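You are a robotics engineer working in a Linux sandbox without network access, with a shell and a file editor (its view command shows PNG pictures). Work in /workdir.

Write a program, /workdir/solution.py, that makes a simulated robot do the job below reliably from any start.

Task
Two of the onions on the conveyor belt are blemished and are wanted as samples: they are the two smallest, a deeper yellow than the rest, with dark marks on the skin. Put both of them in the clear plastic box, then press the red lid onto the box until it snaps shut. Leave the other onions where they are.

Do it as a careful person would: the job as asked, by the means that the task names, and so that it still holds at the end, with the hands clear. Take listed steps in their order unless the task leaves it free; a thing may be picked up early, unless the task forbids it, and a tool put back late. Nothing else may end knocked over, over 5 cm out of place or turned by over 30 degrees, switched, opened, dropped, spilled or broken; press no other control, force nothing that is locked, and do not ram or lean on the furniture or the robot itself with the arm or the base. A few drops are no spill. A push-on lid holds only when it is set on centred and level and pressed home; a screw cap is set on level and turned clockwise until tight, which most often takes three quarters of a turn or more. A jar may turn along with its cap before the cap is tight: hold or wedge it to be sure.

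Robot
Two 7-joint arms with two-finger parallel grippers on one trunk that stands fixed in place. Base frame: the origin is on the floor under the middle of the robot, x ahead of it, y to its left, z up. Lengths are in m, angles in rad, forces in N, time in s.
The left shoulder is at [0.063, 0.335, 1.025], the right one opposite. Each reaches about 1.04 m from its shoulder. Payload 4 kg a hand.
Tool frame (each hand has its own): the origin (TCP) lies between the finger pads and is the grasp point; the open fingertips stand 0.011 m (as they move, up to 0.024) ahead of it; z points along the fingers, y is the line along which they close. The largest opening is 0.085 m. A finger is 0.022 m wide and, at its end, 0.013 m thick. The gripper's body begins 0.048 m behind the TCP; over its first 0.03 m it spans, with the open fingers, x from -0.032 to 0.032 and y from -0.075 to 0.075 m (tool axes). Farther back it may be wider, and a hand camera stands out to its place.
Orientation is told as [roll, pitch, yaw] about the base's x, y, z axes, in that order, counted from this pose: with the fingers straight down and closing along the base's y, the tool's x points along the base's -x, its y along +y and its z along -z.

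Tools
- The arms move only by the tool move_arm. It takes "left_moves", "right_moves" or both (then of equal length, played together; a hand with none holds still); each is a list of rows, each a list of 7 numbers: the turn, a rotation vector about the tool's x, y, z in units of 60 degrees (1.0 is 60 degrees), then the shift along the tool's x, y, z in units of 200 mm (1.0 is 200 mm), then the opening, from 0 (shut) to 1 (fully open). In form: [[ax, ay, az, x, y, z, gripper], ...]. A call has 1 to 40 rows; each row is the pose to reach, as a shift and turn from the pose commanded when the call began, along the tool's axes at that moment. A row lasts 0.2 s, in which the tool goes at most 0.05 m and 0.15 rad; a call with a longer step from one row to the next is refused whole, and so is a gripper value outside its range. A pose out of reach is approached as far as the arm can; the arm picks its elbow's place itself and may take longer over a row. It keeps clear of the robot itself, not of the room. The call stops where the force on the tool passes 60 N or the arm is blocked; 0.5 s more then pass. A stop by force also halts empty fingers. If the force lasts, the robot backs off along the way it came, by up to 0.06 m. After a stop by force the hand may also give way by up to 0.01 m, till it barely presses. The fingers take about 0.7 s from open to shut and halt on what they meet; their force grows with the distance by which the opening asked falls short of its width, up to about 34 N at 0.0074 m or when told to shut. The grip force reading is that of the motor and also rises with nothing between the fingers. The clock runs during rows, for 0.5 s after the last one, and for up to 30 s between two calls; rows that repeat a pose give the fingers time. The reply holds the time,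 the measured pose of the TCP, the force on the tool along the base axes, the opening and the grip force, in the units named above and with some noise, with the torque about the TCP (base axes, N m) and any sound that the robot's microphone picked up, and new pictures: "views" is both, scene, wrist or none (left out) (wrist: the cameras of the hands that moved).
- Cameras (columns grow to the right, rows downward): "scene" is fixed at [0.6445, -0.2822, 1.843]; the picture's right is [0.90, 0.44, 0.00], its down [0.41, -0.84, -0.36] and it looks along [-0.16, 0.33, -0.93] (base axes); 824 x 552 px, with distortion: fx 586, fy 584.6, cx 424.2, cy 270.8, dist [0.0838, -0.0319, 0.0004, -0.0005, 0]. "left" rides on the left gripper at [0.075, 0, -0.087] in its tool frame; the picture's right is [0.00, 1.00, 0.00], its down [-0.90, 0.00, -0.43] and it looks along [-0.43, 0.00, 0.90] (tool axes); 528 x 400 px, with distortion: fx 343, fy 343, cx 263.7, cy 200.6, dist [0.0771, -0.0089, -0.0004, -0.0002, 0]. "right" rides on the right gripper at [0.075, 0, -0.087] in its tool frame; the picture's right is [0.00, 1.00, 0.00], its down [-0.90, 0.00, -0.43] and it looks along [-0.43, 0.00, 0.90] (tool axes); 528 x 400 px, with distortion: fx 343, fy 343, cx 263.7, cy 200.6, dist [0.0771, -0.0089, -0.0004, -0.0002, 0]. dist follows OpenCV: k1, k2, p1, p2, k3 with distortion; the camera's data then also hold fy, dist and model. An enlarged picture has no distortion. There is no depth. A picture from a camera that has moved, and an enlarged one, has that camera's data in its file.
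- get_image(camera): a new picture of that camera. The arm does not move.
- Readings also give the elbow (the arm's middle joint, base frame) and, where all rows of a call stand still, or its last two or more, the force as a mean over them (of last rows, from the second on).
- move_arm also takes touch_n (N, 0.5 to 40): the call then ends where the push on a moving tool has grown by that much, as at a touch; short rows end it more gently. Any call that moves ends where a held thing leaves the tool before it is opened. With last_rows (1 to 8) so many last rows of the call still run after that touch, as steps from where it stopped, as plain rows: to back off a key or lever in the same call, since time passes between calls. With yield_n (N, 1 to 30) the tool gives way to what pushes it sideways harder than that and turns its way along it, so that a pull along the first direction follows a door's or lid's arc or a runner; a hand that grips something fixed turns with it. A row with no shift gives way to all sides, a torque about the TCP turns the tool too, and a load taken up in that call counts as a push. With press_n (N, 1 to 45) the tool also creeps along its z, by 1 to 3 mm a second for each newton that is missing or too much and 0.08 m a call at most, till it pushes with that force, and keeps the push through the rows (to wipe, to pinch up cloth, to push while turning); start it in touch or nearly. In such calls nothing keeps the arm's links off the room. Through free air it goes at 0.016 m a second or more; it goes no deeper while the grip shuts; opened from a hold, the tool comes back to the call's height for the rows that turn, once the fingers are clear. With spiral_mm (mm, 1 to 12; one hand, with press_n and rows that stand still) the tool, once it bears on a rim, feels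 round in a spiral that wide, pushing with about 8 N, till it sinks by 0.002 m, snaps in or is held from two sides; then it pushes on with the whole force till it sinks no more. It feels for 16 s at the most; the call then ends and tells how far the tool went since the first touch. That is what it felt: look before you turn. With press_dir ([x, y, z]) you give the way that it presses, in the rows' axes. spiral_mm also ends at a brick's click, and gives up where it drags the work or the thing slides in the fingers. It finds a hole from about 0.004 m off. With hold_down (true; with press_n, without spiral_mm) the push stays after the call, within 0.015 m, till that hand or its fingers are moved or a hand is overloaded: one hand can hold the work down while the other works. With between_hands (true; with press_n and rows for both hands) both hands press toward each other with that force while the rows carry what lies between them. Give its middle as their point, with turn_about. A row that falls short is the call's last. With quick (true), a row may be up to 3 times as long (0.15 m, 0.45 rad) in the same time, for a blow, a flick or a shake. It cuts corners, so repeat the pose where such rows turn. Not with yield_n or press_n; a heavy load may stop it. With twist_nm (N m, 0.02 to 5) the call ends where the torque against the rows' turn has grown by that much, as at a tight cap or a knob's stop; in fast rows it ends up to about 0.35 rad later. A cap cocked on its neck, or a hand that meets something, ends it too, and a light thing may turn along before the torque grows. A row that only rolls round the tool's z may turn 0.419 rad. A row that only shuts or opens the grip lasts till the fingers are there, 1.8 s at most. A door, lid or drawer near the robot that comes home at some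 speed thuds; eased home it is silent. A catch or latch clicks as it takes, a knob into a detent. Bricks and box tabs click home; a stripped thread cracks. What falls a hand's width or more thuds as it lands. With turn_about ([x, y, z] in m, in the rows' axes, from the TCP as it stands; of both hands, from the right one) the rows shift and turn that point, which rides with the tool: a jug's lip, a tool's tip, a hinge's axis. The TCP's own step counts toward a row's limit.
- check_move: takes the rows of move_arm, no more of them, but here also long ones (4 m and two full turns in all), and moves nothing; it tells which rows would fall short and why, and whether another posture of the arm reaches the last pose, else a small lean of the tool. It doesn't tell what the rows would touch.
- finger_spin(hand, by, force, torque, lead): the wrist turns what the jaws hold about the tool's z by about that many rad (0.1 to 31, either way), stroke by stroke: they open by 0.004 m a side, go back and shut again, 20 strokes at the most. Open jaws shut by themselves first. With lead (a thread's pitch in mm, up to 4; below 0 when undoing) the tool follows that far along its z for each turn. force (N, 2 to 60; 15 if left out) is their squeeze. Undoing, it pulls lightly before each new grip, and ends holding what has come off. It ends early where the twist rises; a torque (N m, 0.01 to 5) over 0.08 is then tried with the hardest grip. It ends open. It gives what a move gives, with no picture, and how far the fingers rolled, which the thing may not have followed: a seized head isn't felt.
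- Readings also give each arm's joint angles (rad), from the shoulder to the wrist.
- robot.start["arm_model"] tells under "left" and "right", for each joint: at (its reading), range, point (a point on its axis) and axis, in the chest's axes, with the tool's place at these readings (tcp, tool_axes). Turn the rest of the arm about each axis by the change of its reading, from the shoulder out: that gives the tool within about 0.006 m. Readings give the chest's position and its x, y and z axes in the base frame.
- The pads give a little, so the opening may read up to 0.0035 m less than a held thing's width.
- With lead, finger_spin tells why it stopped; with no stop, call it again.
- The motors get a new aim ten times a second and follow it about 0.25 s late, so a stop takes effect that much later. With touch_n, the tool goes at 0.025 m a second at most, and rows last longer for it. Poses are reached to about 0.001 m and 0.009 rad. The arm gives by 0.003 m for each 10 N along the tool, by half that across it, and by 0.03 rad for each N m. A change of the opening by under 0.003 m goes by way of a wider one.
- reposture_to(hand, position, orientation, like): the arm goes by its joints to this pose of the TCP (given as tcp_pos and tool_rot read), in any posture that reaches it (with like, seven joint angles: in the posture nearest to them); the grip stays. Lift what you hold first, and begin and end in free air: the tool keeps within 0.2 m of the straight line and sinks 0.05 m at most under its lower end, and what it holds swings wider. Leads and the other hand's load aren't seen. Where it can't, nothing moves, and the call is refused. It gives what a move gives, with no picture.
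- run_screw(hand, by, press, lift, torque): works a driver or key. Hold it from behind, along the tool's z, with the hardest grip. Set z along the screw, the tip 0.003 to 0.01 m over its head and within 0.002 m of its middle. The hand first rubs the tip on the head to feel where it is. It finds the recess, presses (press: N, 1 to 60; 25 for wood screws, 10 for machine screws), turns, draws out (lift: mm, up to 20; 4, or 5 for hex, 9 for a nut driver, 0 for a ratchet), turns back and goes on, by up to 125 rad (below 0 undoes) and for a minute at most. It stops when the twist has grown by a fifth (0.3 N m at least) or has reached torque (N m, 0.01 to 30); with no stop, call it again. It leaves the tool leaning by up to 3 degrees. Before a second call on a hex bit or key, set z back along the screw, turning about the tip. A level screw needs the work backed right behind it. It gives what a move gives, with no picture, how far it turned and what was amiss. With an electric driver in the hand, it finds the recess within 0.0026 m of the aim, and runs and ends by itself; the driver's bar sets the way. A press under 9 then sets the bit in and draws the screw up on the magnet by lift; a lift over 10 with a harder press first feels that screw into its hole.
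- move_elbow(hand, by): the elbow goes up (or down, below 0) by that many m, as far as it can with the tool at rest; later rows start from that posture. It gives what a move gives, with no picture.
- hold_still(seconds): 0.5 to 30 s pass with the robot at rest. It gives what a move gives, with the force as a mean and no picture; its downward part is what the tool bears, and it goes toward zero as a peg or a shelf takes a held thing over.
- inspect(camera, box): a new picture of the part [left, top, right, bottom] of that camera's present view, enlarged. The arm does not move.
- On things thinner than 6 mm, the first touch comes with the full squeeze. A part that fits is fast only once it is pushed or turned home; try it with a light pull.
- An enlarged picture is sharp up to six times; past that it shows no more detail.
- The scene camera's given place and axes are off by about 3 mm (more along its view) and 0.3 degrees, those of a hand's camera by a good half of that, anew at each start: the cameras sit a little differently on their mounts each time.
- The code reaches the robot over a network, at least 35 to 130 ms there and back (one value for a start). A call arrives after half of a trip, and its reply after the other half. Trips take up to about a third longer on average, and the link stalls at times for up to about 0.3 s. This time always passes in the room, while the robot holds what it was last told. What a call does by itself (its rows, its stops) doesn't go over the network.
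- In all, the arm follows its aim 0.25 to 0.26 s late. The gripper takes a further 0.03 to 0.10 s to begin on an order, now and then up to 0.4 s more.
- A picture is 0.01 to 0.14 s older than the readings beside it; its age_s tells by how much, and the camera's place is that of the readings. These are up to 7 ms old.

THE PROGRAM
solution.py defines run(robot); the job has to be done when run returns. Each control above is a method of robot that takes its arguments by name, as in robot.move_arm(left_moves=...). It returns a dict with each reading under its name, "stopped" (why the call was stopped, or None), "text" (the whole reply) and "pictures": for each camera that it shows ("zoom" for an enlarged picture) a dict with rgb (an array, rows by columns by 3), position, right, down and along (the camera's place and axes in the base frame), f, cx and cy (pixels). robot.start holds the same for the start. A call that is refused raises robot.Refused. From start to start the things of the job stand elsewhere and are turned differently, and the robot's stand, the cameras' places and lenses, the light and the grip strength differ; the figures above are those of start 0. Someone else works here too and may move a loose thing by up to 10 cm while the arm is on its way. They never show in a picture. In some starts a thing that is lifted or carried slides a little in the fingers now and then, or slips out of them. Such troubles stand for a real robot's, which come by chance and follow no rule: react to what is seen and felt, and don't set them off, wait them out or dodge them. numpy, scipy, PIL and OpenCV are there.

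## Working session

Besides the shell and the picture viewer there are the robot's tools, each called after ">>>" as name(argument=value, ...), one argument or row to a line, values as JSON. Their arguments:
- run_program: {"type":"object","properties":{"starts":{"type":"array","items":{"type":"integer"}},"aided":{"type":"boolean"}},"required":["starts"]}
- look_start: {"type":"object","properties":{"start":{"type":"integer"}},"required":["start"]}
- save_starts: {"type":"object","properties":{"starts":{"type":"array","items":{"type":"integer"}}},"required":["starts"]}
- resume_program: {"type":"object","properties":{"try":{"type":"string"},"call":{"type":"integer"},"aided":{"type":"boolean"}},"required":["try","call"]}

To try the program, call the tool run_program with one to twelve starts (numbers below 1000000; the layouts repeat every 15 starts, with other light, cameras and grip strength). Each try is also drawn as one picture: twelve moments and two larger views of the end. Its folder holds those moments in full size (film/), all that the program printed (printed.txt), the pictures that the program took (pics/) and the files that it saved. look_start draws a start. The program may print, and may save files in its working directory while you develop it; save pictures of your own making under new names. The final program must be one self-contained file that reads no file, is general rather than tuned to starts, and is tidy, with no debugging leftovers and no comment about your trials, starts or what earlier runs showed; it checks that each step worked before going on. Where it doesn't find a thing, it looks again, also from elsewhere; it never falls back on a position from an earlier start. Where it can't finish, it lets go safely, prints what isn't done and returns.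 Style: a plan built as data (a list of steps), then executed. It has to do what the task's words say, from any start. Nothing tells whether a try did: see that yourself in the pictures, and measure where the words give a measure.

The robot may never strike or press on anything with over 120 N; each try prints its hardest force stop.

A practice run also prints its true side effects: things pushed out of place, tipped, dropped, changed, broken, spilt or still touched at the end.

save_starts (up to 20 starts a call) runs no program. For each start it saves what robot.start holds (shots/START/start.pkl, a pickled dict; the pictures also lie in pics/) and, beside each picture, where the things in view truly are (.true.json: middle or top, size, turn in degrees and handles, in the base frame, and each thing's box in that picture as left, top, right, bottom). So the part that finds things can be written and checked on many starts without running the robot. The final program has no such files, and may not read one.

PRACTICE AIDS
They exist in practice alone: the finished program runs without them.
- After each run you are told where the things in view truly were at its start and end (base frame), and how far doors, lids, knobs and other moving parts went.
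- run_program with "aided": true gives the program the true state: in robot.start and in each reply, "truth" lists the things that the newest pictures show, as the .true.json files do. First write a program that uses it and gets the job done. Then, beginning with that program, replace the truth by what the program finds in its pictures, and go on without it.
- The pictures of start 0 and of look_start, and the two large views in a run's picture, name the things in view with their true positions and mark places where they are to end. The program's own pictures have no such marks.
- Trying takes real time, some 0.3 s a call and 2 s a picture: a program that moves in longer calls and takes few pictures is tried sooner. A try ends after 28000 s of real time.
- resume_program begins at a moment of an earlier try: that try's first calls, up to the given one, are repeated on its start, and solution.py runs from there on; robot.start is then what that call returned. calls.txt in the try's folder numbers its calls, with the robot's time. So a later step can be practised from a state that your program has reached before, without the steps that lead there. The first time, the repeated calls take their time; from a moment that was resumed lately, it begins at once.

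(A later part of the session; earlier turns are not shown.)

View /tmp/m4.png

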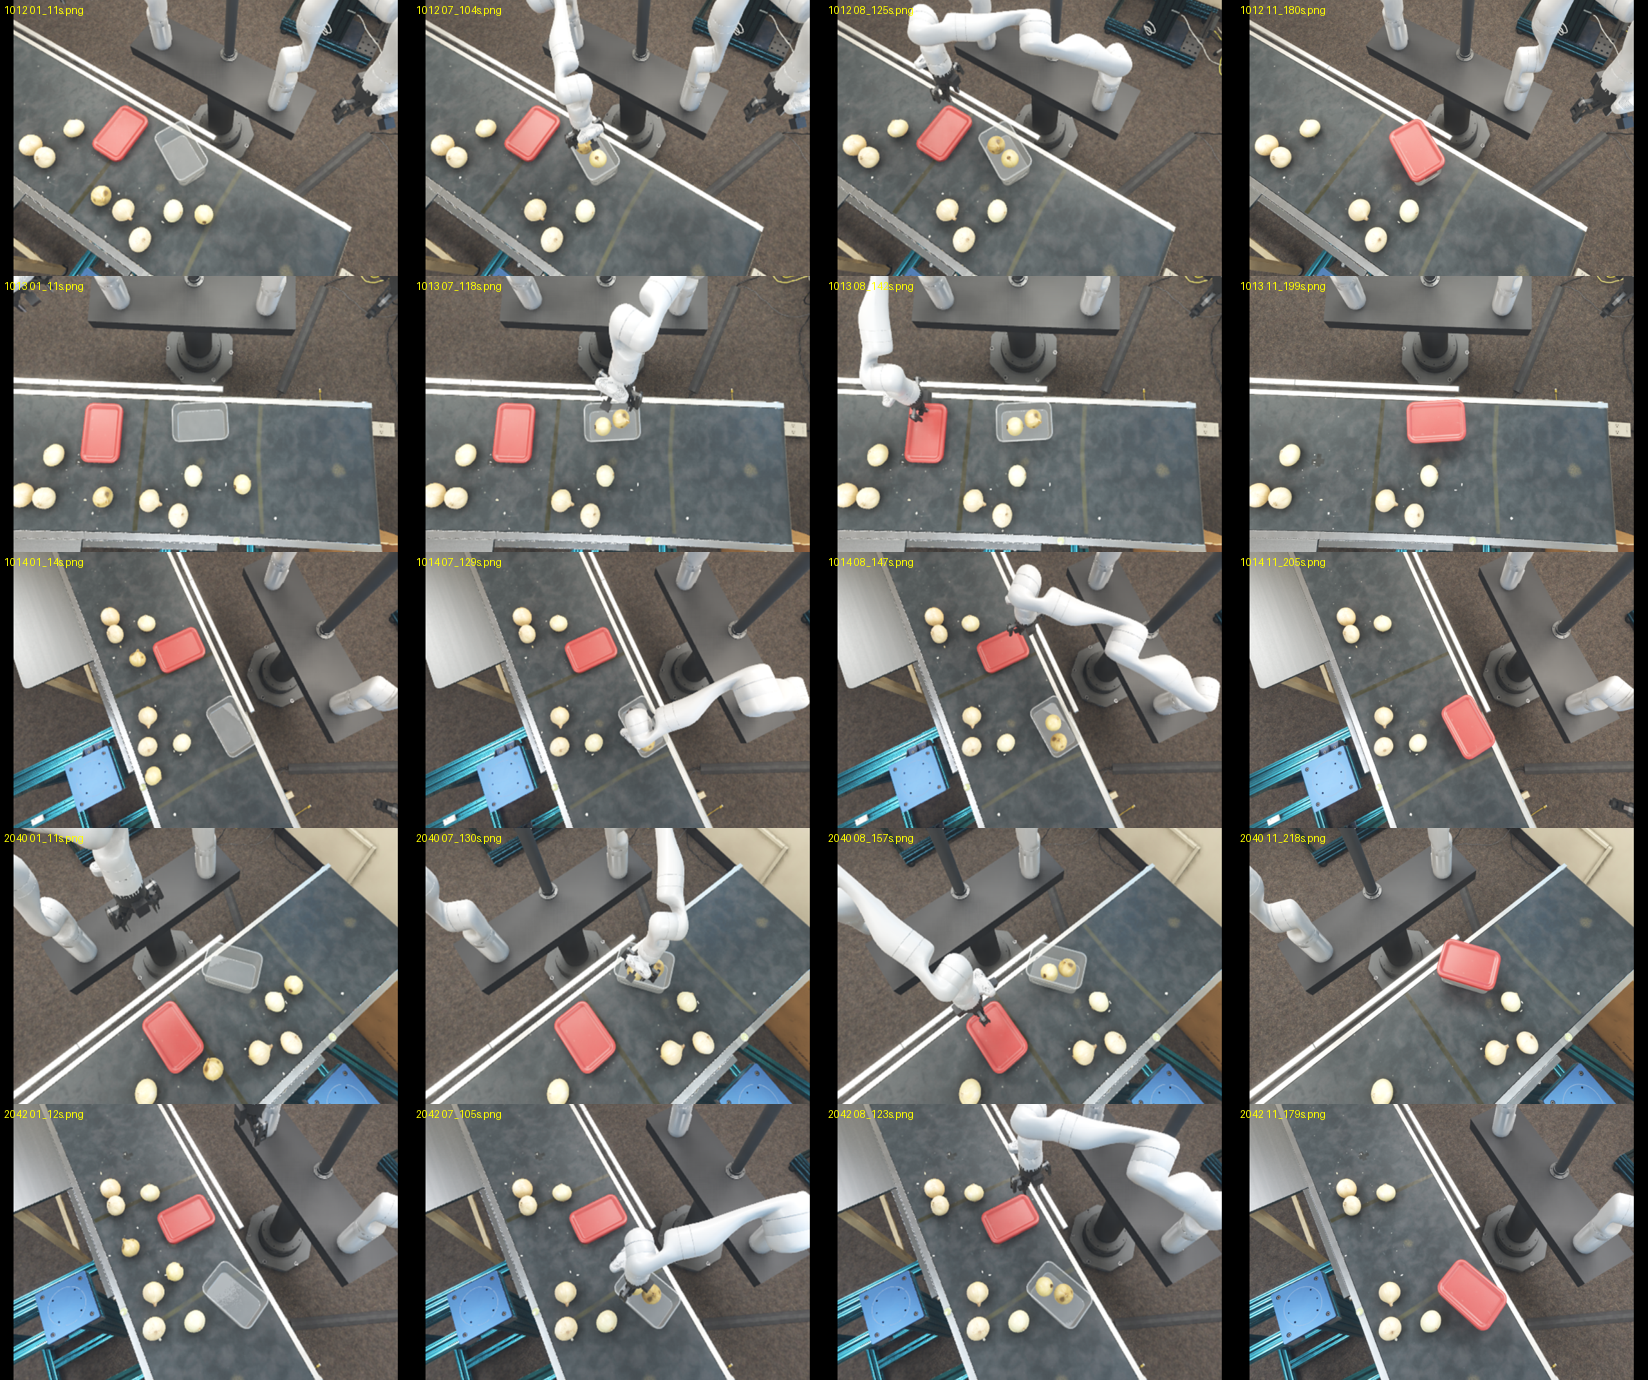

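View /tmp/m5.png

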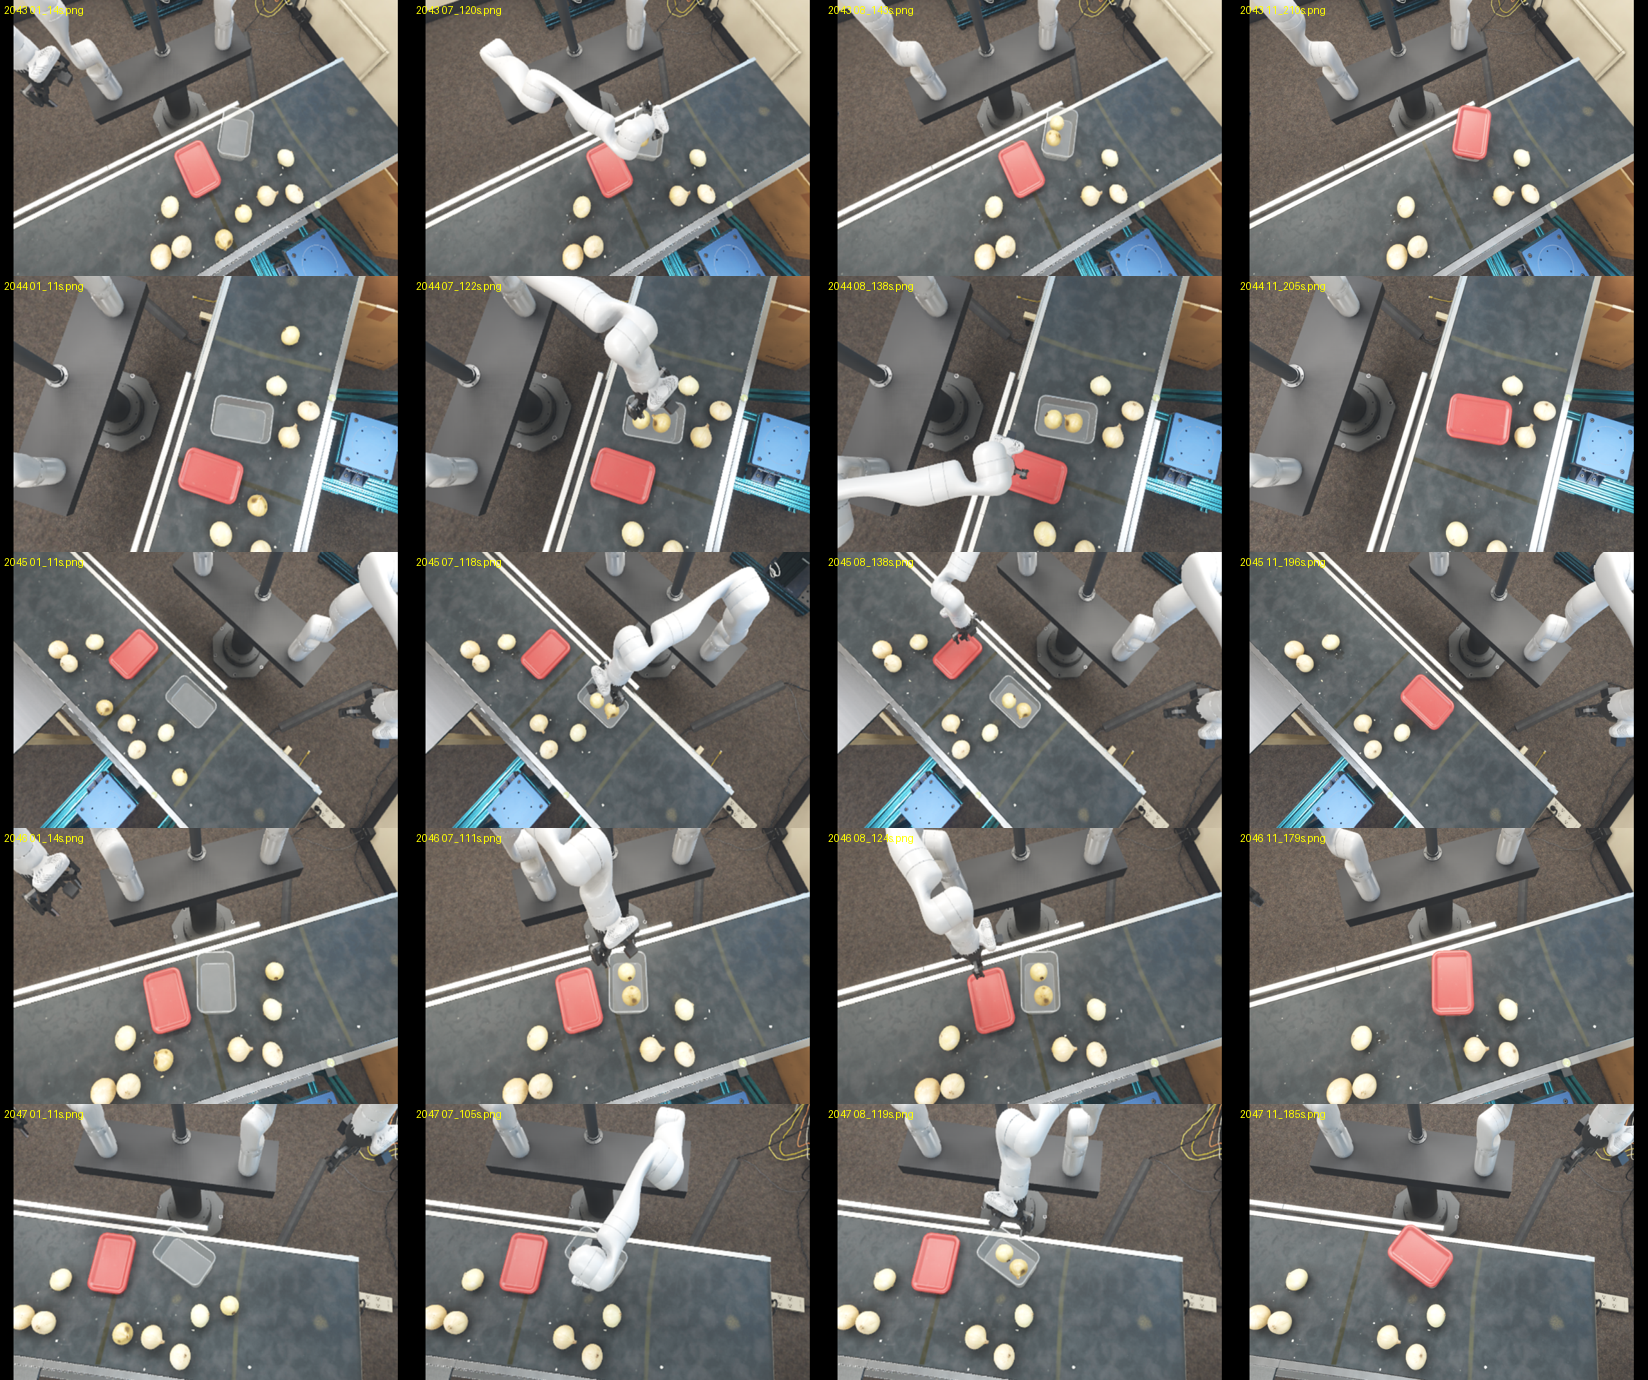

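View /workdir/runs/039_start2041/film.png

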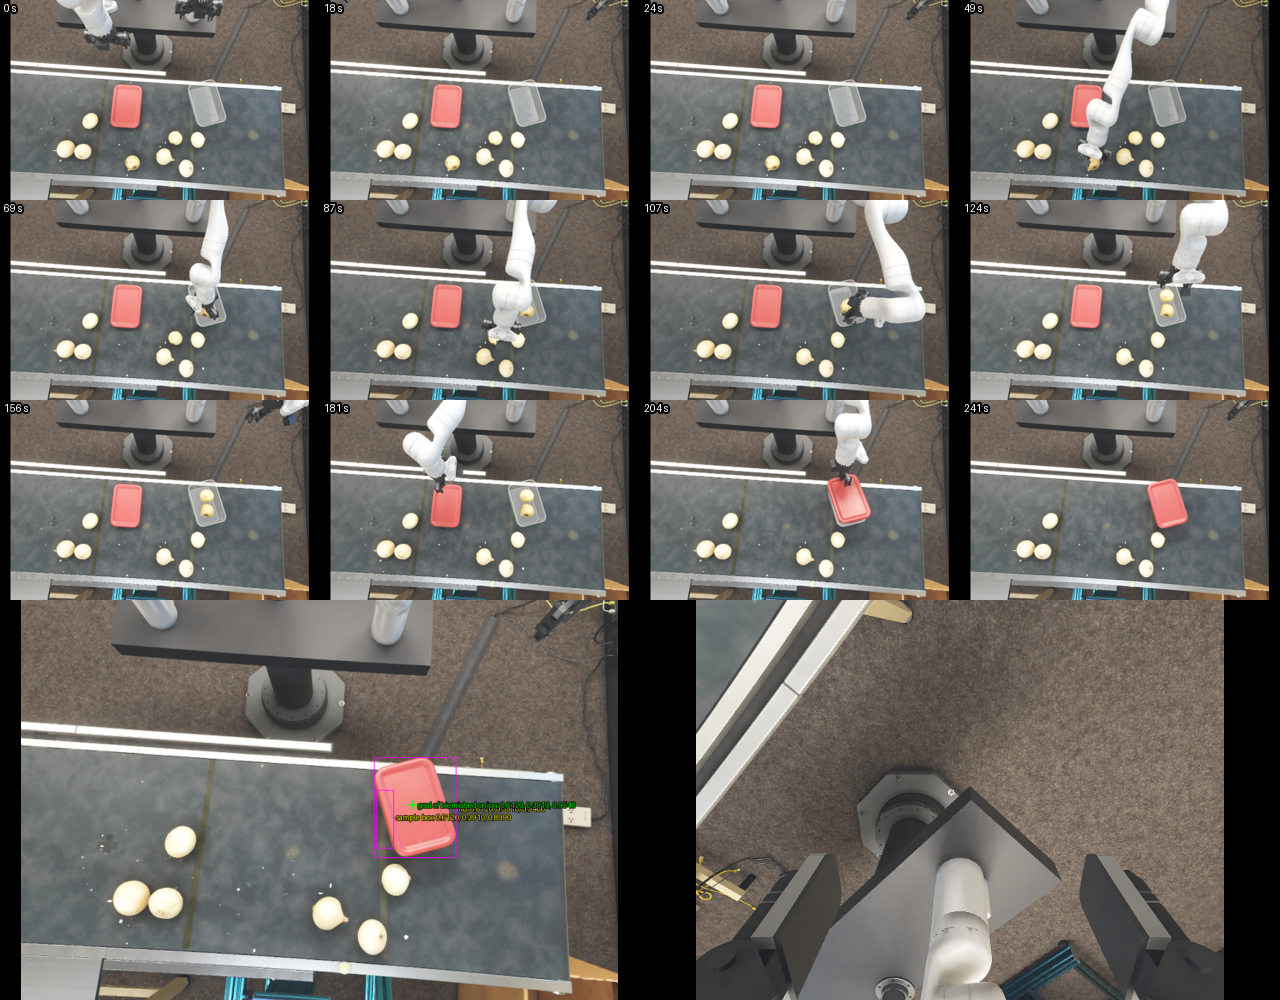

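View /workdir/runs/039_start2048/film.png

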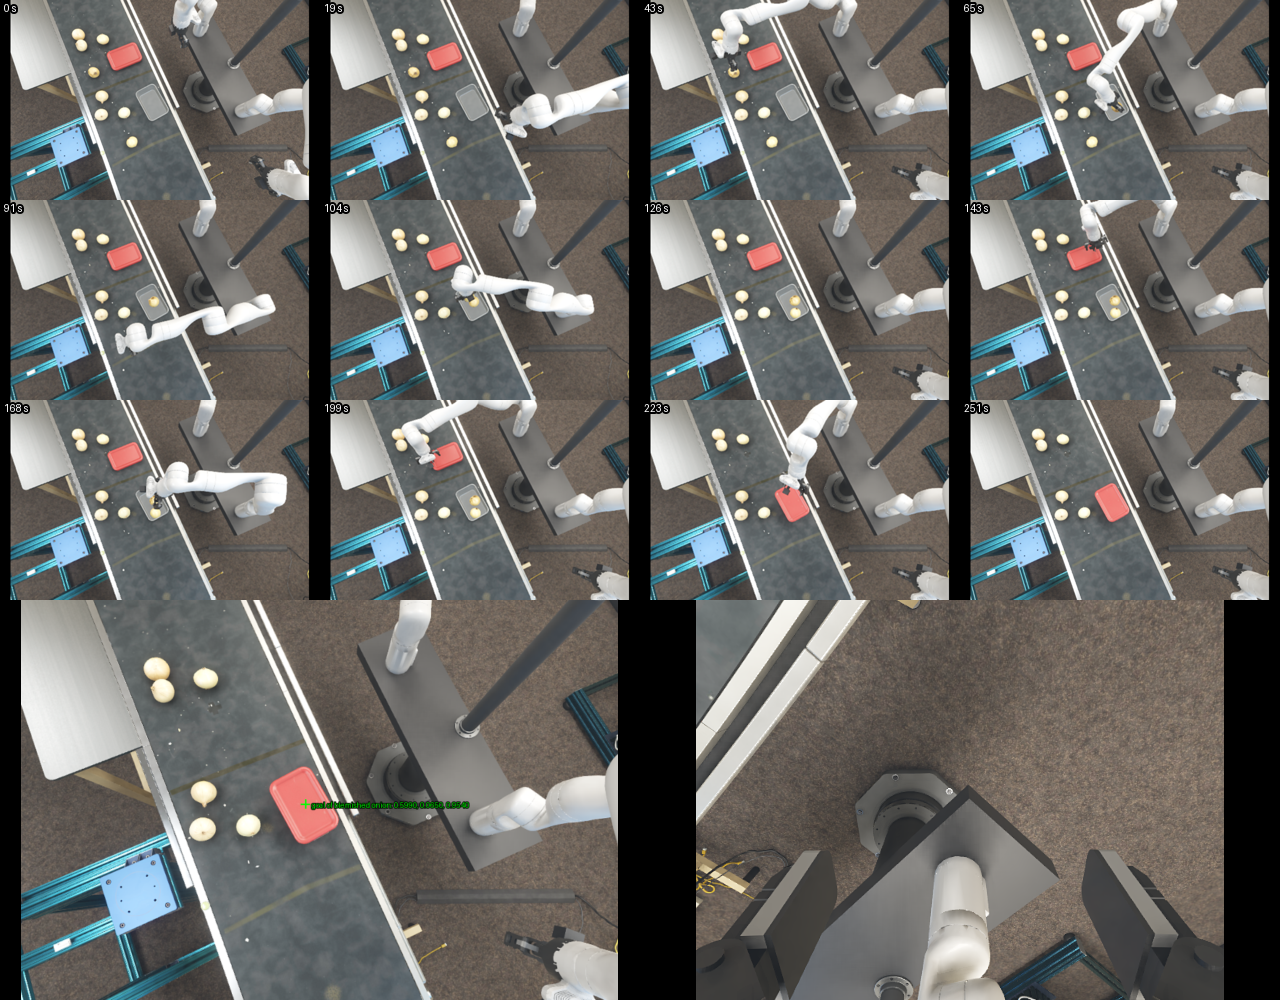

